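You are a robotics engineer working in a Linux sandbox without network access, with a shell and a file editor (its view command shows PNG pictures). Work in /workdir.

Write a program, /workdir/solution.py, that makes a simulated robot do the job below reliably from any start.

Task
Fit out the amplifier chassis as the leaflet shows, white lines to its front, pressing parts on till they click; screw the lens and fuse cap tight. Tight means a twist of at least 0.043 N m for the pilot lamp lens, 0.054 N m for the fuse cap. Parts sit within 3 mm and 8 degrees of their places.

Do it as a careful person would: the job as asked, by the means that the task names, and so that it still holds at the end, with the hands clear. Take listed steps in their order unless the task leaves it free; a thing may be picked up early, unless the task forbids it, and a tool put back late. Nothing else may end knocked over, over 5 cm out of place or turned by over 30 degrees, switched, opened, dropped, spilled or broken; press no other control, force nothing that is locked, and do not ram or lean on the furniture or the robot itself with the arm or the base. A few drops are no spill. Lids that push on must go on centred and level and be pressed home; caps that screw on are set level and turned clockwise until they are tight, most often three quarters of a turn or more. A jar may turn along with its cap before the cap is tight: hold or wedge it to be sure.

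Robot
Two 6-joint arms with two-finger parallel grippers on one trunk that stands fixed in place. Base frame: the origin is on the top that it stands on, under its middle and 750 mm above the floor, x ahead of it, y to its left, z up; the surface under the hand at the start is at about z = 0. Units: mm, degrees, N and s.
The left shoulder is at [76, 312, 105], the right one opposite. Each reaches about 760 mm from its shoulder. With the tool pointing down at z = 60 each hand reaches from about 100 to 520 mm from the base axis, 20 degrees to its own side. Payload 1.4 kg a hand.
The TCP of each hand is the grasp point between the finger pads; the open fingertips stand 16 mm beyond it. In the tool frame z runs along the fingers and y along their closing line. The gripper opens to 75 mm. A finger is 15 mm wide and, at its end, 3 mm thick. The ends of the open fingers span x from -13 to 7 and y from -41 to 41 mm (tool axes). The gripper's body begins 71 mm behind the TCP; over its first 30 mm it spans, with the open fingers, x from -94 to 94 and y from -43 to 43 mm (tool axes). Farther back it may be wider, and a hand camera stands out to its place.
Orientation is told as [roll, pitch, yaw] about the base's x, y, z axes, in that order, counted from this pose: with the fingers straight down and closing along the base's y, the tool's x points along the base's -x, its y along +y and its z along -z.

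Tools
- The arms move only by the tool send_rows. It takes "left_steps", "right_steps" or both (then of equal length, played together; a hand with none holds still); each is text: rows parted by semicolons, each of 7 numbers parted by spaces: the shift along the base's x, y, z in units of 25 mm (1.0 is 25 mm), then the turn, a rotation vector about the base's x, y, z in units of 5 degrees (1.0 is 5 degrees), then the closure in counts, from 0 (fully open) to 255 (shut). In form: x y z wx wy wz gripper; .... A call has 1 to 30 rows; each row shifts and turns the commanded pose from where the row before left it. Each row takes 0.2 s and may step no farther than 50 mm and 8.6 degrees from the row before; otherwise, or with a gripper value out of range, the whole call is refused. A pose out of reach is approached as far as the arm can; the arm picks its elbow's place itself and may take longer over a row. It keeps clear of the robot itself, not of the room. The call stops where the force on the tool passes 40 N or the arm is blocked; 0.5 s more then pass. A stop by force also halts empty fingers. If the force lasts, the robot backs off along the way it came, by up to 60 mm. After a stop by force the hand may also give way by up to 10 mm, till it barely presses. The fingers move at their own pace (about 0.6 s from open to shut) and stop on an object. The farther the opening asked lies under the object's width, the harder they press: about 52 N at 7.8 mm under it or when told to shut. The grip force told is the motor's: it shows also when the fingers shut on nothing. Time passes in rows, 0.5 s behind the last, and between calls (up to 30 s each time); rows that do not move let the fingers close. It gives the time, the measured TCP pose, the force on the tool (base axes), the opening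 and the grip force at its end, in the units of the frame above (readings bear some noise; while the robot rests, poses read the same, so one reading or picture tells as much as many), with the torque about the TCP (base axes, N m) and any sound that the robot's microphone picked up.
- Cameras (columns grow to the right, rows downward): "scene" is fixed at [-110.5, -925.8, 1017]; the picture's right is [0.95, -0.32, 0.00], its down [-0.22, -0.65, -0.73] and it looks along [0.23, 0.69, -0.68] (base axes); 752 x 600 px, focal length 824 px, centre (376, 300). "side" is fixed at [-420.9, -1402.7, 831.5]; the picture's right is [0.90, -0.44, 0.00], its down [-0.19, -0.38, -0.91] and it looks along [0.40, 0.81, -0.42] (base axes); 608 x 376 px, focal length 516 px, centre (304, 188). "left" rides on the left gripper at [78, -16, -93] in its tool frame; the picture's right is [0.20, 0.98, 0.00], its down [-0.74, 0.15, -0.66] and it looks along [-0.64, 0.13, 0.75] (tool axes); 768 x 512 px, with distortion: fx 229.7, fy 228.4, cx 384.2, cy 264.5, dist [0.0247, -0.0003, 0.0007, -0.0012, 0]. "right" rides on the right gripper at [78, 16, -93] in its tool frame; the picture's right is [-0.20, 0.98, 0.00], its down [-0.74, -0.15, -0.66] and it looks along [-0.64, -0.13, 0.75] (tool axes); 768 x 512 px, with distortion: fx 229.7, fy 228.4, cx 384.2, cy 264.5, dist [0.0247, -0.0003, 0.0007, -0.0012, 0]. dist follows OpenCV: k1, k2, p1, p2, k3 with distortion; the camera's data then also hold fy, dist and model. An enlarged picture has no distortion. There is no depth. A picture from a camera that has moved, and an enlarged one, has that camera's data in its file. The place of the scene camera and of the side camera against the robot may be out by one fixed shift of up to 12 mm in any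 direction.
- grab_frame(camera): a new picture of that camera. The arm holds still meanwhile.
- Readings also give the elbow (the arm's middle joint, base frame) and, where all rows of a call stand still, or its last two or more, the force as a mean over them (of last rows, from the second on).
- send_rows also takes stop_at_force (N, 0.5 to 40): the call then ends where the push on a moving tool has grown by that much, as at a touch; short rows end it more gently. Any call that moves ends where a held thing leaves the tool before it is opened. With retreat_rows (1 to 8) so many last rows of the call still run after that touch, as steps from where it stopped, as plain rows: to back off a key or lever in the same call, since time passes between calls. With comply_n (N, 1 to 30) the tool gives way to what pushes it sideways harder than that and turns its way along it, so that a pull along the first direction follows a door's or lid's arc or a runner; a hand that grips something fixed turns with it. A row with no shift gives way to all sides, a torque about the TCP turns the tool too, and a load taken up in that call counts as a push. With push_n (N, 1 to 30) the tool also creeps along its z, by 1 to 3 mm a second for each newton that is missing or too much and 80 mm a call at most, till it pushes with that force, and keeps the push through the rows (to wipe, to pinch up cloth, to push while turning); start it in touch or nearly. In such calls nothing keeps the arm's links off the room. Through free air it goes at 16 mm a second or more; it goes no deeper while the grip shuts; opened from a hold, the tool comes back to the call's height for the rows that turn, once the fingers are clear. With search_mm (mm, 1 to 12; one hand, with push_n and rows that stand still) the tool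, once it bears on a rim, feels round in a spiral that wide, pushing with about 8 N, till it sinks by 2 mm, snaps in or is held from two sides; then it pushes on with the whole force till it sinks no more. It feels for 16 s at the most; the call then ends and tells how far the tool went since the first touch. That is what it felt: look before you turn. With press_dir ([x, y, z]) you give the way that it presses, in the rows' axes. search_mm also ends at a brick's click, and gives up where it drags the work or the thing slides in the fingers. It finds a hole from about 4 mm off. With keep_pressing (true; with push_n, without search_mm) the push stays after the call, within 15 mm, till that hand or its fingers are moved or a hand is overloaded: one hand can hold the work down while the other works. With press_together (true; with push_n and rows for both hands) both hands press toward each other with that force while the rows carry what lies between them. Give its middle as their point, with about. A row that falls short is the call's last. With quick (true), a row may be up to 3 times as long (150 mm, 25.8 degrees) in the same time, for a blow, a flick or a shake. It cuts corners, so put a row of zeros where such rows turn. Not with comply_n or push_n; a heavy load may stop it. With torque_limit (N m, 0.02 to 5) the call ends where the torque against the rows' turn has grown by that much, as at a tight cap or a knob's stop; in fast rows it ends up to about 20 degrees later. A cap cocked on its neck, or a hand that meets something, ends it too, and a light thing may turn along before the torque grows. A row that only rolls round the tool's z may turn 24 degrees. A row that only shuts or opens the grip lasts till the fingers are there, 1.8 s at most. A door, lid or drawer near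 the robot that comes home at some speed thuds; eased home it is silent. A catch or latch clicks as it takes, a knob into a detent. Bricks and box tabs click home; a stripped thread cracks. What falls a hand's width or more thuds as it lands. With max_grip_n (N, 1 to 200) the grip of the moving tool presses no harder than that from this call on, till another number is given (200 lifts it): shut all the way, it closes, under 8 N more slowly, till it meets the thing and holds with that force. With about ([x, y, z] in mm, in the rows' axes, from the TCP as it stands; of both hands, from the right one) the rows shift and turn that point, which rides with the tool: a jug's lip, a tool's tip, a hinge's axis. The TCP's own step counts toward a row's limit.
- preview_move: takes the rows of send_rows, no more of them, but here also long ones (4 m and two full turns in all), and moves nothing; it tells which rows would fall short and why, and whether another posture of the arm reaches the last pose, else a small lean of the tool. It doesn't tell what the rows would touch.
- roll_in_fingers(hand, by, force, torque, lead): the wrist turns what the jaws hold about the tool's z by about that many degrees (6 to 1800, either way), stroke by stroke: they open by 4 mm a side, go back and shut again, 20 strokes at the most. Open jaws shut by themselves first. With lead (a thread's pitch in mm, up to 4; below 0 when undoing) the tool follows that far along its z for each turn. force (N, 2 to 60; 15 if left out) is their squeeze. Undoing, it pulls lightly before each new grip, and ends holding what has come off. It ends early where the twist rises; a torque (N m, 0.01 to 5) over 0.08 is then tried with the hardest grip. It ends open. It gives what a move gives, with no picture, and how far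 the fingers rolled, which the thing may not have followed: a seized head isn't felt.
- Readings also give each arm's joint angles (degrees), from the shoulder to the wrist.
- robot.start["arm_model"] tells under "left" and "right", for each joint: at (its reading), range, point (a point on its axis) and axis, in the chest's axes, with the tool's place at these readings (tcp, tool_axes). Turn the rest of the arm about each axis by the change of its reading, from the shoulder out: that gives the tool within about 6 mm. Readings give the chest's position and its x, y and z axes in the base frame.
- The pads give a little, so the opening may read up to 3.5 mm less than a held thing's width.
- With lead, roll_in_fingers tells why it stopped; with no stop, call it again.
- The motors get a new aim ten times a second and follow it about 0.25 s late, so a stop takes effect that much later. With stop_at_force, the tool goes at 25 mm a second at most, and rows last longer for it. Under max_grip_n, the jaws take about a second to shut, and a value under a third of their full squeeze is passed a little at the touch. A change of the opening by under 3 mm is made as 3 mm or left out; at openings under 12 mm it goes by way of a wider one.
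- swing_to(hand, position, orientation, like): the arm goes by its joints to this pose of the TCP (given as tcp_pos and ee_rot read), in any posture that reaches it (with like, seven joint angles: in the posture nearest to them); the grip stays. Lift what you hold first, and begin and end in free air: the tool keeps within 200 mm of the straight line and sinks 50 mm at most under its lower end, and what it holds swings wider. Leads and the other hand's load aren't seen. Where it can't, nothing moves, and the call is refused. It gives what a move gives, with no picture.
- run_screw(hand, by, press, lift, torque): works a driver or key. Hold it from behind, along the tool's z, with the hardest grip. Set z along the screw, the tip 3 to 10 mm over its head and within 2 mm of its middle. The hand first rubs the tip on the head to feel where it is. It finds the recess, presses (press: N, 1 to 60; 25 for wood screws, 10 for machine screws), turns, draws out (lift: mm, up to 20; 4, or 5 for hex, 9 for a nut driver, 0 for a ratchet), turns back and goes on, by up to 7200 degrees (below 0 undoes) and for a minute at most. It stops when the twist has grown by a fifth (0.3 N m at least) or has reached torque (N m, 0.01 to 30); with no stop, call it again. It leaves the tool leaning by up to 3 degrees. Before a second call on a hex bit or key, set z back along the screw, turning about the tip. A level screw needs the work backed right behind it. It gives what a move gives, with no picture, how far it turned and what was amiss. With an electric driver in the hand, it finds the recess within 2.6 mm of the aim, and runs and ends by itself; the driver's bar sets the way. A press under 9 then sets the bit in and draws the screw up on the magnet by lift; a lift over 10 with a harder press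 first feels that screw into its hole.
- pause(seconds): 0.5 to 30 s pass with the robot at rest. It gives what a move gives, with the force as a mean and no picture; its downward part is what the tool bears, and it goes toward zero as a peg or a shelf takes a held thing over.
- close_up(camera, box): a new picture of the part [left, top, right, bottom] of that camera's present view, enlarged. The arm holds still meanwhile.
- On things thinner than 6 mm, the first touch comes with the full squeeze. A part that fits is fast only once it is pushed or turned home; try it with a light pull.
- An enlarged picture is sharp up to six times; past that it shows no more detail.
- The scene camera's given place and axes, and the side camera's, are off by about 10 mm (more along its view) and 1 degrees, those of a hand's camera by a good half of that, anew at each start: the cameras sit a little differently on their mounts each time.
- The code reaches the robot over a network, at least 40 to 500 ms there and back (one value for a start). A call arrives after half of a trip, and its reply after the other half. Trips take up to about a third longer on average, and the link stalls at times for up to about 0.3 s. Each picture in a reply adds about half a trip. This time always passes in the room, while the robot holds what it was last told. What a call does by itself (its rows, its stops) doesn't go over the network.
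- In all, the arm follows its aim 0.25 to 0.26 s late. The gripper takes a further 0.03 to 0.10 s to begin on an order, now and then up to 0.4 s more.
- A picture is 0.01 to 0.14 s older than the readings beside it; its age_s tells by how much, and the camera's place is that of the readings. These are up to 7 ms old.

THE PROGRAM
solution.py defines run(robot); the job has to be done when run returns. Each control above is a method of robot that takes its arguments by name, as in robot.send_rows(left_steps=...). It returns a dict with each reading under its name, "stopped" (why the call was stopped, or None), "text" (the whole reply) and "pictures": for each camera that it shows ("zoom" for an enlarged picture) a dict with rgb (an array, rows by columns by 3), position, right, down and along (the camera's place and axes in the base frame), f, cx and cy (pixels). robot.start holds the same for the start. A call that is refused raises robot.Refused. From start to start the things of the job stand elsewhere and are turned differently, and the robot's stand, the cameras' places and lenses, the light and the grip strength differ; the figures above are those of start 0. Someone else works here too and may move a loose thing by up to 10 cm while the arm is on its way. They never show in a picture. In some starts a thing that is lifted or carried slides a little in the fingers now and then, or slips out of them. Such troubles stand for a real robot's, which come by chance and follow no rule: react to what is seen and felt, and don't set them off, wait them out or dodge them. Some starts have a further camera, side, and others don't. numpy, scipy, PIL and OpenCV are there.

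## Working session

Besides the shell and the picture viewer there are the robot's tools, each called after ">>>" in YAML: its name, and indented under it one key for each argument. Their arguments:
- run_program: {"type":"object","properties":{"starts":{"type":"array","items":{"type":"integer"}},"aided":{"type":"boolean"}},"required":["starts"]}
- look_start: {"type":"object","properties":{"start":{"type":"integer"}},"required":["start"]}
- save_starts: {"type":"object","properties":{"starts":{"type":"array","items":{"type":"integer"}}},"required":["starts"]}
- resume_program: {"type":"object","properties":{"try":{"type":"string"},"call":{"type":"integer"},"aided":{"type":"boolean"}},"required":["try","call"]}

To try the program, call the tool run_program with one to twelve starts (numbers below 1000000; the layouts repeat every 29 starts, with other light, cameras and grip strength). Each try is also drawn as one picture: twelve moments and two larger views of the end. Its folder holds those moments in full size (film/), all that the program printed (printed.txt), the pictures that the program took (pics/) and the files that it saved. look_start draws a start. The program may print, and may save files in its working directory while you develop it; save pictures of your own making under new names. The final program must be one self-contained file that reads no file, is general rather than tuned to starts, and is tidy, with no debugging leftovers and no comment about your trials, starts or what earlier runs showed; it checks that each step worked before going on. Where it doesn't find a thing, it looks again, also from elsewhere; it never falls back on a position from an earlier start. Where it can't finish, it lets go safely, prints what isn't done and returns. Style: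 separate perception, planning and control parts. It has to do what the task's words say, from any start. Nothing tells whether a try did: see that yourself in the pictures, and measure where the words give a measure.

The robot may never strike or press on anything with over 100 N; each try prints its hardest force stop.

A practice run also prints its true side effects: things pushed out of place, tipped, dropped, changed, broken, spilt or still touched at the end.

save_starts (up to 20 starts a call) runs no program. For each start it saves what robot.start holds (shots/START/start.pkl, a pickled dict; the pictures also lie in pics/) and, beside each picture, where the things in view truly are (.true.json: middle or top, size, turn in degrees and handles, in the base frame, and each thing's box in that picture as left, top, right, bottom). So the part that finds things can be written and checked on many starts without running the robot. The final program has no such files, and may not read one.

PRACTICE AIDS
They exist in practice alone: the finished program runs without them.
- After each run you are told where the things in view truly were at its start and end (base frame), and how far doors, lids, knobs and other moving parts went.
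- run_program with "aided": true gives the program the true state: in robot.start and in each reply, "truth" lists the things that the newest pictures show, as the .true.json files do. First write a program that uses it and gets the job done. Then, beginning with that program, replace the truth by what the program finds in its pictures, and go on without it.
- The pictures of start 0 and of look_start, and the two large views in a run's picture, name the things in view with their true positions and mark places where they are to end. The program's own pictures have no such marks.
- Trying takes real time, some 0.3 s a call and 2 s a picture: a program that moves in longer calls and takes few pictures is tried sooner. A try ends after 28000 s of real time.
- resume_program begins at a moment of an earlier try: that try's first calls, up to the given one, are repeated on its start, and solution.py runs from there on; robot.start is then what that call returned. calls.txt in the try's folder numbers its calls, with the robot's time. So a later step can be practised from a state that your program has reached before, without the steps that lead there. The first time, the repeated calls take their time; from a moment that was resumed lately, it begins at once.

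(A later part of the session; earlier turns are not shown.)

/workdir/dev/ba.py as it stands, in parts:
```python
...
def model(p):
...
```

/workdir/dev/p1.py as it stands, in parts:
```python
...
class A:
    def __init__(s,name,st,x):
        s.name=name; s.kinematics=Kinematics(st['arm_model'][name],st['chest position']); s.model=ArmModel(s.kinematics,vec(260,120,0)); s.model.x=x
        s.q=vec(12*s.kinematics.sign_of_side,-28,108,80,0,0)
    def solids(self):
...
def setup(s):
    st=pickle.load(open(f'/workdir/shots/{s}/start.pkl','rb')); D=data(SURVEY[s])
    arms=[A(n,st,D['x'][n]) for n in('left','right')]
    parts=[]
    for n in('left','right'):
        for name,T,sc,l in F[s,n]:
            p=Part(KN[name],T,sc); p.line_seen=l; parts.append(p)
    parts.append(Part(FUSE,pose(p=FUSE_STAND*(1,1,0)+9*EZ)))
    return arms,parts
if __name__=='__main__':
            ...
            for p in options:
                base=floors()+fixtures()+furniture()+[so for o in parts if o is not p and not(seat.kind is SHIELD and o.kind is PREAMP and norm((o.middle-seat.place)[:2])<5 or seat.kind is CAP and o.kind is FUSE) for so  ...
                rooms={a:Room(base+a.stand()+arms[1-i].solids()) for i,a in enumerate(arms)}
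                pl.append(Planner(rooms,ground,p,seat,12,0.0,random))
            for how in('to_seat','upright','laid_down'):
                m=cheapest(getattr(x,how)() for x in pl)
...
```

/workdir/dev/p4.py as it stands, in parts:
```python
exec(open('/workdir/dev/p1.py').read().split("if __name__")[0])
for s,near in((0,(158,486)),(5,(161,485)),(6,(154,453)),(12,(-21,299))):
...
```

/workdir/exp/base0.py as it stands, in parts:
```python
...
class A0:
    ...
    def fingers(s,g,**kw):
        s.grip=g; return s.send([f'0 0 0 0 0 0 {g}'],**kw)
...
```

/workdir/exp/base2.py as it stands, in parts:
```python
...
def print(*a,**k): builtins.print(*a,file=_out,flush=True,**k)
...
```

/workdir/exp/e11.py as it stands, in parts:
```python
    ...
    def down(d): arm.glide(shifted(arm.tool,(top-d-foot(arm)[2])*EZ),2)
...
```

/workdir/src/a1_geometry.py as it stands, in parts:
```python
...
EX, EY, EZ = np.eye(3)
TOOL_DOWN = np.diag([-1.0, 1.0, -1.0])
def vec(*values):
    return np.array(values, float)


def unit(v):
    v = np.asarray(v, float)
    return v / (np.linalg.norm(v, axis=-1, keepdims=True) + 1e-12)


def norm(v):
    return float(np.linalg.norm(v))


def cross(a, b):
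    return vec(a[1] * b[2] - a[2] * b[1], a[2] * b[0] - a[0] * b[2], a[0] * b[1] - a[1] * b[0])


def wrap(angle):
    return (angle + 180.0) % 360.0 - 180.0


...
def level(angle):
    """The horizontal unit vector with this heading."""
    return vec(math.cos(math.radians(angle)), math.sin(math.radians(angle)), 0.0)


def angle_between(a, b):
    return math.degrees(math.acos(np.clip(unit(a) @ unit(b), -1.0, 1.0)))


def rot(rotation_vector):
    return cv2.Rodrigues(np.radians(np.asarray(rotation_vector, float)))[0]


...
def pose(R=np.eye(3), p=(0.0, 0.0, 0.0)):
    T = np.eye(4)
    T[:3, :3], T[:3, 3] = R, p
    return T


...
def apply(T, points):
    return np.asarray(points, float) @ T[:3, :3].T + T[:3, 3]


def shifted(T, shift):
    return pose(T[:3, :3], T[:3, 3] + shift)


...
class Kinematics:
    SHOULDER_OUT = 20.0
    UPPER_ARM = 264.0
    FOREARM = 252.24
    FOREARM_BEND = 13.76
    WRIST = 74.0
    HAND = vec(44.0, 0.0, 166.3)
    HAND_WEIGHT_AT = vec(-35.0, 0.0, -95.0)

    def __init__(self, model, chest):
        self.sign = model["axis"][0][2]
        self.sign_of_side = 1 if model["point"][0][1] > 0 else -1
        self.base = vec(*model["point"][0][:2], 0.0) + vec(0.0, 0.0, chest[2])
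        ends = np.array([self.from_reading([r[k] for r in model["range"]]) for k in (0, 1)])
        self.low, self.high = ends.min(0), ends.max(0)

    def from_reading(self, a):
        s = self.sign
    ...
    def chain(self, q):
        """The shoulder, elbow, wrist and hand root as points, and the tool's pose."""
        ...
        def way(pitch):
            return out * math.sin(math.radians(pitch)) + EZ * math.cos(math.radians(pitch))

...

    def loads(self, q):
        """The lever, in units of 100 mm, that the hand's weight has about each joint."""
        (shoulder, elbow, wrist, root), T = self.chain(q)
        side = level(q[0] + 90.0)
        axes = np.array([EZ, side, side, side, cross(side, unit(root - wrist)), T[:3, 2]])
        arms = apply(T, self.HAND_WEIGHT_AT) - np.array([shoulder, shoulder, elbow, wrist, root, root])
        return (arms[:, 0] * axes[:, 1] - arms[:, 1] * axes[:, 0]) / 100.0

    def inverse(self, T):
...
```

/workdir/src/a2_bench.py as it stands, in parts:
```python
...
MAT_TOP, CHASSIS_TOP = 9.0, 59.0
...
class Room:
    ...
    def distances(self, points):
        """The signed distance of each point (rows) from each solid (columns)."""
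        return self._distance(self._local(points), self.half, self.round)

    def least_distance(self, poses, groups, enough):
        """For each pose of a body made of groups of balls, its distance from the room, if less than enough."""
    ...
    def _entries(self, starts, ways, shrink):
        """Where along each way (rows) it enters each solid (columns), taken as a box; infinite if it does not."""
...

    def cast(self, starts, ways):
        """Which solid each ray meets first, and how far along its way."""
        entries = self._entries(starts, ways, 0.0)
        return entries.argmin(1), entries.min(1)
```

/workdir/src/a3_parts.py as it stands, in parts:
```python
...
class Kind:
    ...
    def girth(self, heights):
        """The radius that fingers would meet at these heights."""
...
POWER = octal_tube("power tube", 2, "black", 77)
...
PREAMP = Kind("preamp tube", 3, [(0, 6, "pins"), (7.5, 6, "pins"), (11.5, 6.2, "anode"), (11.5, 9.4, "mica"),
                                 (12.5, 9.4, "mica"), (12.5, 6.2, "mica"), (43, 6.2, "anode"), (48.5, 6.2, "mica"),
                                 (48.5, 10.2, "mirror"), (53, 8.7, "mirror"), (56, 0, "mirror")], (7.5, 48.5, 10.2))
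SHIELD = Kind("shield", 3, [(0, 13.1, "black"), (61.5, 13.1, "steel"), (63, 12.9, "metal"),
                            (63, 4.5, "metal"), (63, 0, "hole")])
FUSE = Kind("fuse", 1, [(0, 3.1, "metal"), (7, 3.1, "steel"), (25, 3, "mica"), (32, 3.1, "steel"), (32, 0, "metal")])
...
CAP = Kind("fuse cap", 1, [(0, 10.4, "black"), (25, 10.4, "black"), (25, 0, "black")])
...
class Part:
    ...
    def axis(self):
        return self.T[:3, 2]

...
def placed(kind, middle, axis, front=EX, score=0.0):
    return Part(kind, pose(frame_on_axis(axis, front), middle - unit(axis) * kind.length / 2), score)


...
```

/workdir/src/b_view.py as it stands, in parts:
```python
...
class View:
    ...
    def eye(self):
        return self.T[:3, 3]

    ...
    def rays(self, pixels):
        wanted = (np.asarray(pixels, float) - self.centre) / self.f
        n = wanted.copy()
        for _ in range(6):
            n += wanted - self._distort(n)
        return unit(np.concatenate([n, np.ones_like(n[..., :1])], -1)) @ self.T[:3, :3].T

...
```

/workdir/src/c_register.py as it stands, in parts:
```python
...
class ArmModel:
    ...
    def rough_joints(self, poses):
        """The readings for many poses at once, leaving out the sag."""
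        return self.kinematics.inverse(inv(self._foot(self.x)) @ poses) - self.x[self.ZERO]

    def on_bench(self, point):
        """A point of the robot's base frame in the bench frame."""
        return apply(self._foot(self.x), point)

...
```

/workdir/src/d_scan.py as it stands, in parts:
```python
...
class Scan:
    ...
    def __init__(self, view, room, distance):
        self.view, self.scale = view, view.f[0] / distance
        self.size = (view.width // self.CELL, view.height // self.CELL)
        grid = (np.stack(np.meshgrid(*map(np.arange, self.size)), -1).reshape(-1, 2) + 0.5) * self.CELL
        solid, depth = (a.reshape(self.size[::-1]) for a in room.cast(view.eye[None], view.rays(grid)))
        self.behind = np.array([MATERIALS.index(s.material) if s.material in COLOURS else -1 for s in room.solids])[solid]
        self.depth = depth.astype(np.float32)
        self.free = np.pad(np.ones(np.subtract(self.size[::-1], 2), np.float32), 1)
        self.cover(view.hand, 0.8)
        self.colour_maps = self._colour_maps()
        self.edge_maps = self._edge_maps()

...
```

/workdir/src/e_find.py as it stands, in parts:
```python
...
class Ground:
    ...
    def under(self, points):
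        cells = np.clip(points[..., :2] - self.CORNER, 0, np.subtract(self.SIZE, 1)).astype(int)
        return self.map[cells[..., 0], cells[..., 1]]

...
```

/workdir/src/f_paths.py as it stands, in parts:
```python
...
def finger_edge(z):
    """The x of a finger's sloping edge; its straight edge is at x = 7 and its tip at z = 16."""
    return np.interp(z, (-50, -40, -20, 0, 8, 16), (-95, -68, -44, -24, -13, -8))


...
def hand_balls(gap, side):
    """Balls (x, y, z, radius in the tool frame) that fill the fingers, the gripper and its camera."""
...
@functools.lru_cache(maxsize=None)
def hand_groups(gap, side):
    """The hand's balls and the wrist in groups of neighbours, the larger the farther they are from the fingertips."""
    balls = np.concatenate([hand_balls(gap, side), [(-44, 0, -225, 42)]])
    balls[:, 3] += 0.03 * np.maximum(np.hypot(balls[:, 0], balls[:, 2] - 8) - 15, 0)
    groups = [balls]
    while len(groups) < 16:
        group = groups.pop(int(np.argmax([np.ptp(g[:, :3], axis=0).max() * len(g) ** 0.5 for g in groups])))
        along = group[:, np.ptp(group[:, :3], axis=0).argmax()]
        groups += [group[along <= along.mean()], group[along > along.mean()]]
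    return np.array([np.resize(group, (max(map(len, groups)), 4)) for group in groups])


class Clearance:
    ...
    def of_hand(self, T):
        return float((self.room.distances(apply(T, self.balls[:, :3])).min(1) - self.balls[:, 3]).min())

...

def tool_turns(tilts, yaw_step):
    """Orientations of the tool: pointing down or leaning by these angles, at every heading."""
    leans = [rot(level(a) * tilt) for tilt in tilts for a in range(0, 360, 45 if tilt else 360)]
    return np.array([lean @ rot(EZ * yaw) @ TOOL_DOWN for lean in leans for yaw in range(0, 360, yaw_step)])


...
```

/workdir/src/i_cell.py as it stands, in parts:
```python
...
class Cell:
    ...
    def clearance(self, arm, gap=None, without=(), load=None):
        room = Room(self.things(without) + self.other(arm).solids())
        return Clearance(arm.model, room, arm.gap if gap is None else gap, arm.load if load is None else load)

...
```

```bash
cd /workdir && cp -r src bak/src_1 && python - <<'E'
import re
def sub(f,a,b,n=1):
    s=open(f).read(); assert s.count(a)>=1,(f,a); open(f,'w').write(s.replace(a,b) if n==0 else s.replace(a,b,n))
# kinematics: give under a force
sub('src/a1_geometry.py','''    HAND_WEIGHT_AT = vec(-35.0, 0.0, -95.0)
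''','''    HAND_WEIGHT_AT = vec(-35.0, 0.0, -95.0)
    STIFFNESS = vec(80, 80, 80, 10, 10, 10)  # N m a radian
''')
sub('src/a1_geometry.py','''    def loads(self, q):
        """The lever, in units of 100 mm, that the hand's weight has about each joint."""
        (shoulder, elbow, wrist, root), T = self.chain(q)
        side = level(q[0] + 90.0)
        axes = np.array([EZ, side, side, side, cross(side, unit(root - wrist)), T[:3, 2]])
        arms = apply(T, self.HAND_WEIGHT_AT) - np.array([shoulder, shoulder, elbow, wrist, root, root])
        return (arms[:, 0] * axes[:, 1] - arms[:, 1] * axes[:, 0]) / 100.0
''','''    def levers(self, q, point):
        """The lever that an upward force at a point of the tool has about each joint."""
        (shoulder, elbow, wrist, root), T = self.chain(q)
        side = level(q[0] + 90.0)
        axes = np.array([EZ, side, side, side, cross(side, unit(root - wrist)), T[:3, 2]])
        arms = apply(T, point) - np.array([shoulder, shoulder, elbow, wrist, root, root])
        return arms[:, 1] * axes[:, 0] - arms[:, 0] * axes[:, 1]

    def loads(self, q):
        """How hard the hand's weight turns each joint, as its lever in units of 100 mm."""
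        return -self.levers(q, self.HAND_WEIGHT_AT) / 100.0

    def pressing(self, q, point, force):
        """The joints to aim for, so that a point of the tool that is stopped at q presses straight down."""
        return q - np.degrees(force * self.levers(q, point) / 1000.0 / self.STIFFNESS)
''')
sub('src/a2_bench.py','''        entries = self._entries(starts, ways, 0.0)
        return entries.argmin(1), entries.min(1)''','''        entries = np.concatenate([self._entries(start[None], ways[i:i + 2000], 0.0) for i in range(0, len(ways), 2000)])
        return entries.argmin(1), entries.min(1)''')
sub('src/a2_bench.py','''    def cast(self, starts, ways):
        """Which solid each ray meets first, and how far along its way."""''','''    def cast(self, start, ways):
        """Which solid each ray from a point meets first, and how far along its way."""''')
sub('src/d_scan.py','room.cast(view.eye[None], view.rays(grid))','room.cast(view.eye, view.rays(grid))')
sub('src/f_paths.py','''def hand_groups(gap, side):
    """The hand's balls and the wrist in groups of neighbours, the larger the farther they are from the fingertips."""
    balls = np.concatenate([hand_balls(gap, side), [(-44, 0, -225, 42)]])
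''','''def hand_groups(gap, closed_gap, side):
    """The hand's balls, its closed fingertips and the wrist in groups of neighbours.

    The balls are made the larger the farther they are from the fingertips."""
    closed = hand_balls(closed_gap, side)
    balls = np.concatenate([hand_balls(gap, side), closed[closed[:, 2] > 0], [(-44, 0, -225, 42)]])
''')
s=open('src/f_paths.py').read()
s=s.replace('''def tool_turns(''','''def way_out(clearance, tool, part, rise=25.0):
    """The tool's poses that lift a part it has just gripped, drawing it out sideways first if that is clearer."""
    if part.tilt < 60:
        return [shifted(tool, rise * part.axis)]

    def squeeze(aside):
        steps = [aside * share for share in (0.3, 0.6, 1)] + [aside + rise * share * EZ for share in (0.2, 0.5, 1)]
        return sum(max(0.0, 1.5 - clearance.of_hand(shifted(tool, step))) for step in steps) + norm(aside) / 20

    aside = min([0 * EZ] + [far * level(a) + 0.5 * EZ for far in (5, 12, 25, 38, 50) for a in range(0, 360, 30)], key=squeeze)
    return [shifted(tool, aside), shifted(tool, aside + rise * EZ)]


def tool_turns(''')
open('src/f_paths.py','w').write(s)
E
cat > src/g_moves.py <<'E'


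# ======================================================================================
# Planning: the next move for a part. It goes to its seat if one hold suits both ends. Else it
# is stood upright where a hand can take it from above, or first laid down where that can be done.
# All costs are in the same units, of which one more move costs MOVE.
# ======================================================================================

MOVE = 12.0
SPINS = np.arange(0, 360, 15)
TURNS = np.array([pose(rot(EZ * angle)) for angle in SPINS])
SUMS = (np.arange(len(SPINS))[:, None] + np.arange(len(SPINS))) % len(SPINS)


def grips_at(spin, lean, height, deep, aside):
    """Poses of the tool in a part's frame: it leans from the part's axis, and the axis at this
    height passes so deep beyond the TCP and so far aside from it."""
    grips = np.tile(np.eye(4), (len(spin), 1, 1))
    grips[:, :3, :3] = Rotation.from_euler("ZY", np.column_stack([spin, lean]), degrees=True).as_matrix() @ TOOL_DOWN
    grips[:, :3, 3] = np.outer(height, EZ) + np.einsum("nij,nj->ni", grips[:, :3, :3], np.column_stack([1 + 0 * deep, aside, -deep]))
    return grips


class Holds:
    """Ways to hold a kind of part, short of a turn round its axis.

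    For each: the tool's pose in the part's frame, how far it leans from the axis, the gap and a
    cost, which is infinite if the pads would not bear."""

    def __init__(self, kind, grips):
        heights = np.arange(0.25, kind.length, 0.5)
        x, _, z = np.einsum("nji,nhj->inh", grips[:, :3, :3], np.outer(heights, EZ) - grips[:, None, :3, 3])
        radii = kind.girth(heights) * ((z < 16) & (x < 7) & (x > finger_edge(z)))
        touched = (radii > radii.max(1, keepdims=True) - 0.5) & (radii > 0)
        count = np.maximum(touched.sum(1), 1)
        deep = np.where(touched, z, 16).min(1)
        self.grips, self.gaps = grips, 2 * radii.max(1)
        self.leans = np.round(np.degrees(np.arccos(np.clip(-grips[:, 2, 2], -1, 1))))
        self.costs = 60 / np.minimum(count, 50) + 5 * (self.gaps < 1.4 * kind.radius) + self.leans / 200
        self.costs += (self.leans > 30) * (np.abs(touched @ heights / count - kind.length / 2) / 25 + 0.15 * np.maximum(deep - 6, 0))
        self.costs[(count < 8) | (z.min(1) < -48) | (deep > 13.2) | (np.where(touched, z, -99).max(1) < 4)] = np.inf


@functools.lru_cache(maxsize=None)
def usual_grips(kind):
    rows = []
    for lean in [0] + [sign * lean for lean in (12, 25, 40, 50, 57, 66, 78, 90, 105, 120, 135) for sign in (1, -1)]:
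        step = 7.0 if kind.length > 35 else 3.0 if abs(lean) > 30 else 1.5
        rows += [(0, lean, height, deep, 0) for height in np.arange(kind.length - 2, 2, -step) for deep in (11, 6.5)[:1 + (abs(lean) > 30)]]
    grips = grips_at(*np.array(rows).T)
    return grips[np.isfinite(Holds(kind, grips).costs)]


def way_back(kind, grip):
    """How far the tool has to draw back from a grip for its fingertips to be well off the part."""
    if angle_between(grip[:3, 2], -EZ) > 30:
        return 38.0
    return kind.length - grip[2, 3] + 16 + 8


class Move:
    """An arm takes a part with the tool at grip, in the part's frame, and brings it to the pose place."""

    def __init__(self, cost, arm=None, part=None, grip=None, gap=0.0, opening=0.0, place=None):
        self.cost, self.arm, self.part, self.grip = cost, arm, part, grip
        self.gap, self.opening, self.place, self.seated = gap, opening, place, False


def cheapest(moves):
    return min(moves, key=lambda move: move.cost, default=Move(np.inf))


class Planner:
    """Plans for one part and its seat. rooms holds what each arm has to keep clear of.

    whim spreads the costs at random, so that a move that has failed need not be chosen again."""

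    def __init__(self, rooms, ground, part, seat, whim, random, spare=12.0):
        self.rooms, self.ground, self.part, self.seat, self.kind = rooms, ground, part, seat, part.kind
        self.opening, self.whim, self.random = 2 * part.kind.radius + spare, whim, random
        self.holds, self.takes = Holds(part.kind, usual_grips(part.kind)), {}
        straight = np.flatnonzero(self.holds.leans <= (0 if seat.lead else 12 if seat.pressed else 25))
        self.fits = {arm: self._fits(arm, straight) for arm in rooms}

    def room_for_hand(self, arm, tools):
        """For poses of the open hand: how far the joints keep from their limits, and the hand from the room."""
        margin = arm.kinematics.margin(arm.model.rough_joints(tools))
        groups = hand_groups(round(self.opening), round(2 * self.kind.radius - 1), arm.kinematics.sign_of_side)
        clear = np.full(margin.shape, -99.0)
        clear[margin > 0] = self.rooms[arm].least_distance(tools[margin > 0], groups, 6.0)
        return margin, clear

    def _strain(self, arm, tools, among):
        """The cost of having the open hand at each of these poses; infinite where it cannot be."""
        margin, clear = self.room_for_hand(arm, tools[among])
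        strain = np.full(among.shape, np.inf)
        strain[among] = np.where((margin > 5) & (clear > 0.7), 3 / (np.abs(clear) + 0.7) - 0.45, np.inf) + 0.25 * np.maximum(13 - margin, 0)
        return strain

    def _table(self, arm, T, chosen, rise=25.0):
        """The costs of the chosen holds (rows) at each turn (columns) on the part at a pose.

        The hand also has to rise from there and to draw back along its fingers."""
        tools = T @ TURNS @ self.holds.grips[chosen, None]
        back, raised = tools.copy(), tools.copy()
        back[..., 3] -= tools[..., 2] * np.array([way_back(self.kind, grip) for grip in self.holds.grips[chosen]])[:, None, None]
        raised[..., 2, 3] += rise
        margin = np.minimum(*[arm.kinematics.margin(arm.model.rough_joints(poses)) for poses in (back, raised)])
        table = self._strain(arm, tools, margin > 4) + 0.2 * np.maximum(9 - margin, 0)
        return table + 0.3 * self._strain(arm, back, np.isfinite(table)) + self.whim * self.random.random(table.shape)

    def _fits(self, arm, chosen):
        """The holds with which an arm can seat the part, and their costs."""
        seat = self.seat
        table = self._table(arm, seat.pose(seat.home), chosen, seat.clear + 7 - seat.home)
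        table += (self.holds.costs + self.holds.leans / 8)[chosen, None]
        if seat.lead:
            sweep = np.isfinite(table).sum(1, keepdims=True) * 15
            table += np.where(sweep < 75, np.inf, 1500 / np.maximum(sweep, 1) - 4)
        elif self.kind.pins[0] and self.kind.line:
            table += 1.5 * (np.abs(wrap(SPINS - 180)) > 50)
        best = np.argsort(table.min(1))[:10]
        best = best[np.isfinite(table[best].min(1))]
        return chosen[best], table[best]

    def _takes(self, arm):
        """The costs of all holds on the part where it is."""
        if arm not in self.takes:
            self.takes[arm] = self._table(arm, self.part.T, np.arange(len(self.holds.costs))) + self.holds.costs[:, None]
        return self.takes[arm]

    def can_be_taken(self):
        return any(np.isfinite(self._takes(arm)).any() for arm in self.rooms)

    def take_only_by(self, offers):
        """Lets the part be taken by these (arm, grip, cost) alone."""
        first = len(self.holds.grips)
        self.holds = Holds(self.kind, np.array([*self.holds.grips] + [grip for _, grip, _ in offers]))
        self.takes = {arm: np.full((len(self.holds.grips), len(SPINS)), np.inf) for arm in self.rooms}
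        for row, (arm, _, cost) in enumerate(offers, first):
            self.takes[arm][row, 0] = cost

    def reach_in(self):
        """For a part that none of the usual holds can get at: seeks the clearest grips between and beside them."""
        low, high = vec(-180, -135, 2, 8, -4), vec(180, 135, self.kind.length - 2, 13, 4)
        offers = []
        for arm in self.rooms:
            guesses = self.random.uniform(low, high, (12000, 5))
            for step in range(7):
                holds = Holds(self.kind, grips_at(*guesses.T)) if step else None
                tools = self.part.T @ grips_at(*guesses.T)
                margin, clear = self.room_for_hand(arm, tools)
                back = np.minimum(*self.room_for_hand(arm, tools @ pose(p=-30 * EZ))) if step else margin
                costs = -3 * np.minimum(np.minimum(clear, margin - 6), back - 3) + (holds.costs if step else 0)
                best = np.argsort(costs)[:40 if step else 150]
                found = [(arm, grips_at(*guesses[i:i + 1].T)[0], costs[i] + 18) for i in best[:6] if clear[i] > -0.5 and min(margin[i], back[i]) > 0]
                spread = self.random.normal(size=(500, 5)) * (8, 8, 4, 1.5, 1.5) * 0.7 ** step
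                guesses = np.concatenate([guesses[best], np.clip(guesses[self.random.choice(best, 500)] + spread, low, high)])
            offers += found
        self.take_only_by(offers)

    def _move(self, arm, chosen, table, T, future):
        """The best move to the pose T, or to a turn of it, with the future costs of each turn."""
        if not len(chosen):
            return Move(np.inf)
        total = self._takes(arm)[chosen, :, None] + table[:, SUMS] + future
        row, spin, turn = np.unravel_index(total.argmin(), total.shape)
        hold = chosen[row]
        return Move(total.min(), arm, self.part, TURNS[spin] @ self.holds.grips[hold], self.holds.gaps[hold],
                    self.opening, T @ TURNS[turn])

    def _best_takes(self, arm, count):
        """The cheapest holds on the part where it is, of as many different leans as may be."""
        costs, leans = self._takes(arm).min(1), self.holds.leans
        rank = costs + 0.5 * np.sum((leans == leans[:, None]) & (costs < costs[:, None]), 1)
        best = np.argsort(rank)[:count]
        return best[np.isfinite(costs[best])]

    def to_seat(self):
        turns = np.where(SPINS == 0, 0.0, np.inf if self.kind.line else 0.0)
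        move = cheapest(self._move(arm, *self.fits[arm], self.seat.pose(self.seat.home), turns) for arm in self.rooms)
        move.seated = True
        return move

    def _onward(self, spot):
        """For the part upright at a spot, at each turn: the cost of getting it to its seat from there."""
        costs = np.full(len(SPINS), 2 * MOVE + norm(spot - self.seat.place) / 25)
        for arm, (chosen, fit) in self.fits.items():
            if len(chosen):
                table = self._table(arm, pose(p=spot), chosen)
                costs = np.minimum(costs, (fit[:, :, None] + table[:, SUMS]).min((0, 1)))
        if not self.kind.line:
            return np.full(len(SPINS), MOVE + costs.min())
        return MOVE + ndimage.gaussian_filter1d(costs, 1 if self.part.line_seen else 2.5, mode="wrap")

    def _spots(self, arm, size, count):
        """Free, flat places of this radius in an arm's reach, the best first, each with a cost."""
        spots = np.stack(np.meshgrid(np.arange(-170, 131, 15.0), np.arange(-500, 521, 15.0), [0.0]), -1).reshape(-1, 3)
        spots[:, 2] = self.ground.under(spots)
        around = self.ground.under(spots[:, None] + (size + 4) * np.array([level(a) for a in range(0, 360, 30)]))
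        spots = spots[np.all(around == spots[:, 2:], 1) & np.isin(spots[:, 2], (0, MAT_TOP, CHASSIS_TOP))]
        out = np.linalg.norm(spots - arm.foot, axis=1)
        spots = spots[(out > 150) & (out < 480)]
        room = self.rooms[arm]
        beside = np.array([s.T[2, 3] + s.half[2] for s in room.solids]) > spots[:, 2:] + 1
        free = np.where(beside, room.distances(spots + 12 * EZ), np.inf).min(1) - size
        costs = 0.05 * np.maximum(35 - free, 0) + 1.2 * (spots[:, 2] == 0) + 4 * (spots[:, 2] == CHASSIS_TOP)
        costs += np.linalg.norm(spots - self.part.middle, axis=1) / 250 + np.linalg.norm(spots - self.seat.place, axis=1) / 400
        picked = []
        for i in np.argsort(costs)[free[np.argsort(costs)] > 9]:
            if len(picked) < count and all(norm(spots[i] - spot) > 40 for spot, _ in picked):
                picked.append((spots[i], costs[i]))
        return picked

    def upright(self):
        best = Move(np.inf)
        for arm in self.rooms:
            chosen = self._best_takes(arm, 28)
            least = self._takes(arm).min() + MOVE + min(fit.min(initial=np.inf) for _, fit in self.fits.values())
            for spot, cost in self._spots(arm, self.kind.radius, 50) if len(chosen) else []:
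                if np.isfinite(best.cost) and cost + least > best.cost - 0.8:
                    break
                table = self._table(arm, pose(p=spot), chosen)
                if np.isfinite(table).any():
                    best = cheapest([best, self._move(arm, chosen, table, pose(p=spot), self._onward(spot) + cost)])
        return best

    def laid_down(self):
        """The best move that leaves the part lying so that the same arm can stand it up."""
        holds, best = self.holds, Move(np.inf)
        leaning = np.flatnonzero((holds.leans >= 50) & (holds.leans <= 57))
        leaning = leaning[np.argsort(holds.costs[leaning])][:24]
        for arm in self.rooms:
            chosen = self._best_takes(arm, 12)
            if not len(chosen):
                continue
            stands = [self._table(arm, pose(p=spot), leaning).min(1) + cost for spot, cost in self._spots(arm, self.kind.radius, 14)]
            stands = np.min(stands, 0, initial=2 * MOVE) + holds.costs[leaning]
            raising = np.argsort(stands)[:8]
            for spot, cost in self._spots(arm, self.kind.length / 2, 8):
                for angle in range(0, 360, 30):
                    T = placed(self.kind, spot + self.kind.radius * EZ, level(angle), EZ).T
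                    table = self._table(arm, T, chosen)
                    if np.isfinite(table).any():
                        onward = (self._table(arm, T, leaning[raising]).min(1) + stands[raising]).min()
                        best = cheapest([best, self._move(arm, chosen, table, T, 2.5 * MOVE + cost + min(onward, 2 * MOVE))])
        return best


def next_move(planners, steps=(Planner.to_seat, Planner.upright, Planner.laid_down)):
    """The best move of the first sort that any of these planners finds."""
    for step in steps:
        move = cheapest(step(planner) for planner in planners)
        if np.isfinite(move.cost):
            return move
    return None
E
python - <<'E'
s=open('/workdir/dev/p1.py').read()
s=s.replace("s.q=vec(12*","s.foot=s.model.on_bench(s.kinematics.base*(1,1,0)); s.q=vec(12*")
s=s.replace("if o is not p and not(seat.kind is SHIELD and o.kind is PREAMP and norm((o.middle-seat.place)[:2])<5 or seat.kind is CAP and o.kind is FUSE)","if o is not p")
s=s.replace("Planner(rooms,ground,p,seat,12,0.0,random))","Planner(rooms,ground,p,seat,0.0,random))")
s=s.replace("            for how in(","            if not any(x.can_be_taken() for x in pl):\n                for x in pl: x.reach_in()\n                print('   reach in')\n            for how in(")
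s=s.replace("    return arms,parts","""    if s==23:
        parts.append(placed(POWER,vec(165,441,15.5),level(115))); parts.append(placed(PREAMP,vec(67,253,37),unit(vec(-0.3,0.1,0.9))))
    return arms,parts""")
open('/workdir/dev/p1.py','w').write(s)
E
python dev/p1.py 0,12,23,6 | cut -c1-150
```

```text
=== layout 0 100
   power tu laid_down l c41.8 from [157. 248.  17.] t95 lean 66 h16 tool 35->24 to [-132.  520.   16.] 1.2s
   power tu upright   l c18.5 from [-170.  520.   16.] t90 lean 57 h52 tool 33->57 to [-95. 400.   9.] 0.5s
   power tu to_seat   l c3.5 from [-95. 400.  48.] t0 lean 0 h58 tool 0->0 to [ 51. 140.  61.] 0.4s
   reach in
   power tu laid_down l c51.7 from [158. 485.  16.] t94 lean 78 h27 tool 32->13 to [-132.  520.   16.] 1.9s
   power tu upright   l c18.8 from [-170.  520.   16.] t90 lean 57 h52 tool 33->57 to [-95. 400.   9.] 0.4s
   power tu to_seat   l c3.6 from [-95. 400.  48.] t0 lean 0 h58 tool 0->0 to [51. 78. 61.] 0.4s
   rectifie laid_down l c39.4 from [ 16. 430.  25.] t92 lean 90 h42 tool 4->0 to [-127.  520.   16.] 1.2s
   rectifie upright   l c19.5 from [-170.  520.   16.] t90 lean 57 h48 tool 33->57 to [ 10. 430.   9.] 0.5s
   rectifie to_seat   l c4.3 from [ 10. 430.  52.] t0 lean 12 h68 tool 12->12 to [51. 16. 61.] 0.4s
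   capacito laid_down l c37.4 from [-43. 314.  26.] t90 lean 66 h35 tool 25->24 to [-46. 310.  25.] 2.0s
   capacito upright   l c18.0 from [-80. 310.  25.] t90 lean 50 h43 tool 40->50 to [-80. 310.   9.] 0.9s
   capacito to_seat   l c3.9 from [-80. 310.  43.] t0 lean 0 h56 tool 0->0 to [-5. -4. 61.] 0.5s
   preamp t to_seat   l c2.7 from [ 11. 352.  42.] t0 lean 0 h37 tool 0->0 to [ -3. 165.  60.] 1.0s
   preamp t upright   l c23.2 from [-42. 373.  20.] t92 lean 66 h38 tool 26->66 to [ 70. 175.  59.] 1.2s
   preamp t to_seat   l c2.8 from [ 70. 175.  87.] t0 lean 0 h37 tool 0->0 to [ -3. 113.  60.] 0.3s
   preamp t laid_down l c37.7 from [-53. 428.  19.] t91 lean 78 h20 tool 13->12 to [-37. 415.  19.] 1.3s
   preamp t upright   l c17.0 from [-65. 415.  19.] t90 lean 50 h25 tool 40->50 to [-65. 400.   9.] 0.5s
   preamp t to_seat   l c2.7 from [-65. 400.  37.] t0 lean 0 h37 tool 0->0 to [-3. 61. 60.] 0.2s
   shield   upright   r c18.5 from [  81. -387.   41.] t0 lean 0 h51 tool 0->0 to [  10. -245.    9.] 1.3s
   shield   to_seat   l c4.7 from [  10. -245.   40.] t0 lean 12 h37 tool 12->12 to [ -3. 165.  60.] 0.4s
   shield   upright   r c18.4 from [  81. -439.   41.] t0 lean 0 h51 tool 0->0 to [ -80. -260.    9.] 1.2s
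   shield   to_seat   l c4.6 from [ -80. -260.   40.] t0 lean 12 h51 tool 12->12 to [ -3. 113.  60.] 0.3s
   shield   laid_down l c41.0 from [ -31. -367.   22.] t89 lean 105 h31 tool 22->15 to [-53. 309.  22.] 2.3s
   shield   upright   l c17.6 from [-80. 325.  22.] t90 lean 50 h32 tool 40->50 to [-80. 355.   9.] 0.8s
   shield   to_seat   l c3.9 from [-80. 355.  40.] t0 lean 0 h30 tool 0->0 to [-3. 61. 60.] 0.4s
   fuse     to_seat   l c6.2 from [-42. 247.  25.] t0 lean 0 h36 tool 0->0 to [ -59. -160.   61.] 0.6s
   pilot la to_seat   r c21.9 from [ -27. -284.   18.] t0 lean 0 h18 tool 0->0 to [-59. -95.  60.] 0.2s
   fuse cap to_seat   r c6.7 from [ -93. -370.   21.] t0 lean 0 h28 tool 0->0 to [ -59. -160.   70.] 0.4s
   red knob upright   r c19.2 from [  69. -244.   19.] t0 lean 40 h21 tool 40->40 to [ -80. -260.    9.] 0.7s
   red knob to_seat   l c5.0 from [ -80. -260.   18.] t0 lean 0 h20 tool 0->0 to [-59. 165.  61.] 0.2s
   black kn upright   l c19.0 from [  17. -343.   19.] t0 lean 40 h21 tool 40->40 to [ -95. -260.    9.] 1.8s
   black kn to_seat   l c5.0 from [ -95. -260.   18.] t0 lean 0 h20 tool 0->0 to [-59. 117.  61.] 0.4s
   black kn to_seat   r c10.1 from [  15. -422.   19.] t0 lean 12 h20 tool 12->12 to [-59.  69.  61.] 0.3s
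   black kn to_seat   r c6.9 from [  70. -324.   19.] t0 lean 12 h20 tool 12->12 to [-59.  21.  61.] 0.2s
   red knob upright   r c27.1 from [ -51. -483.   11.] t98 lean 66 h17 tool 32->66 to [-20. -65.  59.] 0.3s
   red knob to_seat   l c4.9 from [-20. -65.  68.] t0 lean 0 h20 tool 0->0 to [-59. -27.  61.] 0.2s
moves 36 cpu 27
=== layout 12 200
   power tu to_seat   l c4.0 from [ 72. 251.  52.] t0 lean 12 h51 tool 12->12 to [ 51. 140.  61.] 0.4s
   power tu to_seat   l c4.0 from [ 72. 367.  52.] t0 lean 12 h58 tool 12->12 to [51. 78. 61.] 0.2s
   rectifie to_seat   l c4.1 from [ 72. 425.  57.] t0 lean 12 h54 tool 12->12 to [51. 16. 61.] 0.2s
   capacito to_seat   l c4.1 from [ 72. 309.  46.] t0 lean 12 h56 tool 12->12 to [-5. -4. 61.] 0.2s
   preamp t laid_down l c37.1 from [-36. 442.  20.] t89 lean 78 h27 tool 11->12 to [-52. 415.  19.] 2.7s
   preamp t upright   l c16.8 from [-80. 415.  19.] t90 lean 50 h25 tool 40->50 to [-80. 400.   9.] 1.0s
   preamp t to_seat   l c2.8 from [-80. 400.  37.] t0 lean 0 h37 tool 0->0 to [ -3. 165.  60.] 0.5s
   preamp t laid_down l c38.1 from [-33. 346.  20.] t89 lean 66 h24 tool 23->24 to [-52. 370.  19.] 1.4s
   preamp t upright   l c17.5 from [-80. 370.  19.] t90 lean 50 h25 tool 40->50 to [-80. 355.   9.] 0.6s
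   preamp t to_seat   l c3.4 from [-80. 355.  37.] t0 lean 0 h37 tool 0->0 to [ -3. 113.  60.] 0.4s
   reach in
   preamp t laid_down l c48.4 from [-21. 299.  20.] t89 lean 109 h6 tool 19->19 to [-52. 325.  19.] 2.0s
   preamp t upright   l c17.6 from [-80. 325.  19.] t90 lean 50 h25 tool 40->50 to [-80. 310.   9.] 0.5s
   preamp t to_seat   l c3.6 from [-80. 310.  37.] t0 lean 0 h37 tool 0->0 to [-3. 61. 60.] 0.3s
   shield   upright   l c17.8 from [  81. -335.   42.] t0 lean 25 h50 tool 25->25 to [ -65. -260.    9.] 1.8s
   shield   to_seat   l c3.9 from [ -65. -260.   40.] t0 lean 0 h23 tool 0->0 to [ -3. 165.  60.] 0.4s
   shield   upright   l c18.8 from [  81. -387.   41.] t0 lean 40 h27 tool 40->40 to [ -65. -260.    9.] 0.9s
   shield   to_seat   l c4.6 from [ -65. -260.   40.] t0 lean 12 h51 tool 12->12 to [ -3. 113.  60.] 0.2s
   shield   upright   r c25.0 from [ -39. -469.   20.] t99 lean 57 h17 tool 42->57 to [-20. -80.  59.] 0.7s
   shield   to_seat   l c4.6 from [-20. -80.  90.] t0 lean 12 h51 tool 12->12 to [-3. 61. 60.] 0.2s
   fuse     to_seat   l c6.2 from [-42. 247.  25.] t0 lean 0 h36 tool 0->0 to [ -59. -160.   61.] 0.7s
   pilot la to_seat   l c20.7 from [  81. -284.   18.] t0 lean 0 h18 tool 0->0 to [-59. -95.  60.] 0.1s
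   fuse cap to_seat   r c7.0 from [ -49. -422.   21.] t0 lean 0 h28 tool 0->0 to [ -59. -160.   70.] 0.4s
   red knob upright   l c18.7 from [  33. -233.   20.] t0 lean 0 h22 tool 0->0 to [ -20. -245.    9.] 0.8s
   red knob to_seat   l c4.9 from [ -20. -245.   18.] t0 lean 0 h20 tool 0->0 to [-59. 165.  61.] 0.2s
   black kn to_seat   l c5.9 from [ -20. -301.   19.] t0 lean 0 h19 tool 0->0 to [-59. 117.  61.] 0.3s
   black kn to_seat   l c5.8 from [ -27. -352.   19.] t0 lean 0 h20 tool 0->0 to [-59.  69.  61.] 0.2s
   black kn to_seat   l c6.9 from [  18. -343.   19.] t0 lean 12 h20 tool 12->12 to [-59.  21.  61.] 0.1s
   red knob to_seat   r c8.6 from [  13. -449.   19.] t0 lean 12 h20 tool 12->12 to [-59. -27.  61.] 0.1s
moves 28 cpu 17
=== layout 23 150
   power tu upright   l c18.3 from [-40. 349.  25.] t94 lean 57 h54 tool 38->57 to [-95. 355.   9.] 0.4s
   power tu to_seat   l c3.5 from [-95. 355.  48.] t0 lean 0 h58 tool 0->0 to [ 51. 140.  61.] 0.4s
   reach in
   power tu laid_down l c60.9 from [165. 441.  16.] t90 lean 87 h73 tool 14->14 to [-132.  520.   16.] 1.7s
   power tu upright   l c17.9 from [-170.  520.   16.] t90 lean 57 h52 tool 33->57 to [-95. 370.   9.] 0.4s
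   power tu to_seat   l c3.5 from [-95. 370.  48.] t0 lean 0 h58 tool 0->0 to [51. 78. 61.] 0.2s
   rectifie laid_down l c43.2 from [ 32. 425.  25.] t92 lean 90 h14 tool 14->0 to [-127.  520.   16.] 0.6s
   rectifie upright   l c18.6 from [-170.  520.   16.] t90 lean 57 h55 tool 33->57 to [-95. 370.   9.] 0.4s
   rectifie to_seat   l c4.0 from [-95. 370.  52.] t0 lean 12 h68 tool 12->12 to [51. 16. 61.] 0.4s
   capacito to_seat   l c3.6 from [ 72. 309.  46.] t0 lean 0 h56 tool 0->0 to [-5. -4. 61.] 0.4s
   preamp t to_seat   l c3.0 from [ 67. 253.  37.] t19 lean 0 h44 tool 19->0 to [ -3. 165.  60.] 0.6s
   preamp t upright   l c16.8 from [-46. 299.  20.] t93 lean 57 h38 tool 36->57 to [-50. 310.   9.] 1.0s
   preamp t to_seat   l c2.9 from [-50. 310.  37.] t0 lean 0 h37 tool 0->0 to [ -3. 113.  60.] 0.7s
   preamp t laid_down l c37.2 from [-31. 404.  20.] t89 lean 66 h23 tool 23->24 to [-37. 400.  19.] 1.7s
   preamp t upright   l c17.4 from [-65. 400.  19.] t90 lean 50 h25 tool 40->50 to [-65. 385.   9.] 0.5s
   preamp t to_seat   l c3.3 from [-65. 385.  37.] t0 lean 0 h37 tool 0->0 to [-3. 61. 60.] 0.2s
   shield   upright   r c18.2 from [  80. -387.   42.] t0 lean 0 h51 tool 0->0 to [ -20. -245.    9.] 1.2s
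   shield   to_seat   l c4.3 from [ -20. -245.   40.] t0 lean 0 h23 tool 0->0 to [ -3. 165.  60.] 0.8s
   shield   upright   l c20.4 from [ -35. -395.   22.] t90 lean 50 h48 tool 40->50 to [ -35. -305.    9.] 0.8s
   shield   to_seat   l c4.6 from [ -35. -305.   40.] t0 lean 12 h44 tool 12->12 to [ -3. 113.  60.] 0.3s
   shield   laid_down r c40.9 from [  88. -458.   21.] t87 lean 120 h20 tool 36->30 to [  25. -469.   13.] 1.2s
   shield   upright   r c19.3 from [  25. -500.   13.] t90 lean 57 h38 tool 33->57 to [ -20. -245.    9.] 0.2s
   shield   to_seat   l c4.6 from [ -20. -245.   40.] t0 lean 12 h37 tool 12->12 to [-3. 61. 60.] 0.2s
   fuse     to_seat   l c6.2 from [-42. 247.  25.] t0 lean 0 h36 tool 0->0 to [ -59. -160.   61.] 0.6s
   pilot la to_seat   r c23.5 from [  81. -284.   17.] t0 lean 0 h18 tool 0->0 to [-59. -95.  60.] 0.3s
   fuse cap to_seat   r c7.0 from [ -67. -344.   22.] t0 lean 0 h28 tool 0->0 to [ -59. -160.   70.] 0.5s
   red knob to_seat   l c5.0 from [ -71. -289.   19.] t0 lean 0 h20 tool 0->0 to [-59. 165.  61.] 0.2s
   black kn to_seat   l c6.3 from [  17. -295.   19.] t0 lean 0 h19 tool 0->0 to [-59. 117.  61.] 0.3s
   black kn upright   r c18.6 from [  66. -333.   20.] t0 lean 0 h22 tool 0->0 to [  10. -275.    9.] 0.7s
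   black kn to_seat   l c4.9 from [  10. -275.   18.] t0 lean 0 h20 tool 0->0 to [-59.  69.  61.] 0.2s
   black kn to_seat   r c7.3 from [  17. -391.   19.] t0 lean 12 h21 tool 12->12 to [-59.  21.  61.] 0.2s
   red knob to_seat   l c7.1 from [  46. -230.   20.] t0 lean 12 h22 tool 12->12 to [-59. -27.  61.] 0.2s
moves 31 cpu 18
=== layout 6 200
   power tu to_seat   l c3.7 from [ 72. 251.  52.] t0 lean 0 h58 tool 0->0 to [ 51. 140.  61.] 0.5s
   reach in
   power tu laid_down l c56.1 from [155. 453.  16.] t91 lean 81 h7 tool 25->9 to [-47. 419.  25.] 2.1s
   power tu upright   l c18.1 from [-80. 400.  25.] t90 lean 40 h49 tool 50->40 to [-80. 400.   9.] 0.4s
   power tu to_seat   l c4.8 from [-80. 400.  48.] t0 lean 0 h51 tool 0->0 to [51. 78. 61.] 0.4s
   rectifie upright   l c19.5 from [ -6. 423.  25.] t92 lean 57 h50 tool 36->57 to [-50. 415.   9.] 0.7s
   rectifie to_seat   l c6.0 from [-50. 415.  52.] t0 lean 12 h68 tool 12->12 to [51. 16. 61.] 0.4s
   capacito upright   l c18.3 from [-34. 336.  26.] t90 lean 50 h46 tool 41->50 to [-65. 310.   9.] 0.5s
   capacito to_seat   l c3.9 from [-65. 310.  43.] t0 lean 0 h56 tool 0->0 to [-5. -4. 61.] 0.5s
   preamp t to_seat   l c2.6 from [ 11. 352.  42.] t0 lean 0 h37 tool 0->0 to [ -3. 165.  60.] 1.2s
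   preamp t to_seat   l c3.2 from [ 11. 302.  42.] t0 lean 0 h37 tool 0->0 to [ -3. 113.  60.] 0.9s
   preamp t to_seat   l c3.4 from [ 11. 252.  42.] t0 lean 0 h37 tool 0->0 to [-3. 61. 60.] 0.4s
   shield   upright   l c17.9 from [  81. -387.   41.] t0 lean 40 h23 tool 40->40 to [ -95. -260.    9.] 1.1s
   shield   to_seat   l c3.6 from [ -95. -260.   40.] t0 lean 0 h23 tool 0->0 to [ -3. 165.  60.] 0.4s
   shield   upright   r c18.8 from [  26. -441.   23.] t86 lean 50 h25 tool 36->50 to [ -80. -350.    9.] 1.1s
   shield   to_seat   l c4.6 from [ -80. -350.   40.] t0 lean 12 h51 tool 12->12 to [ -3. 113.  60.] 0.6s
   shield   upright   r c26.7 from [  32. -392.   23.] t87 lean 66 h30 tool 26->66 to [ -20. -170.   59.] 0.9s
   shield   to_seat   l c6.4 from [ -20. -170.   90.] t0 lean 12 h58 tool 12->12 to [-3. 61. 60.] 0.3s
   fuse     to_seat   l c6.2 from [-42. 247.  25.] t0 lean 0 h36 tool 0->0 to [ -59. -160.   61.] 1.2s
   pilot la upright   l c37.0 from [  53. -226.   19.] t0 lean 12 h19 tool 12->12 to [ -80. -245.    9.] 0.6s
   pilot la to_seat   l c19.6 from [ -80. -245.   16.] t0 lean 0 h18 tool 0->0 to [-59. -95.  60.] 0.1s
   fuse cap to_seat   l c7.0 from [-123. -186.   21.] t0 lean 0 h28 tool 0->0 to [ -59. -160.   70.] 0.4s
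   red knob to_seat   l c4.7 from [ -42. -289.   19.] t0 lean 0 h20 tool 0->0 to [-59. 165.  61.] 0.2s
   black kn to_seat   l c5.2 from [  20. -275.   19.] t0 lean 0 h20 tool 0->0 to [-59. 117.  61.] 0.3s
   black kn to_seat   l c6.7 from [  27. -344.   19.] t0 lean 12 h20 tool 12->12 to [-59.  69.  61.] 0.2s
   black kn upright   r c18.5 from [ -27. -389.   19.] t0 lean 0 h22 tool 0->0 to [ -50. -350.    9.] 0.5s
   black kn to_seat   l c5.0 from [ -50. -350.   18.] t0 lean 0 h20 tool 0->0 to [-59.  21.  61.] 0.1s
   red knob upright   l c18.0 from [  -3. -229.   20.] t0 lean 0 h22 tool 0->0 to [ -50. -260.    9.] 0.3s
   red knob to_seat   l c4.9 from [ -50. -260.   18.] t0 lean 0 h20 tool 0->0 to [-59. -27.  61.] 0.1s
moves 28 cpu 17
```

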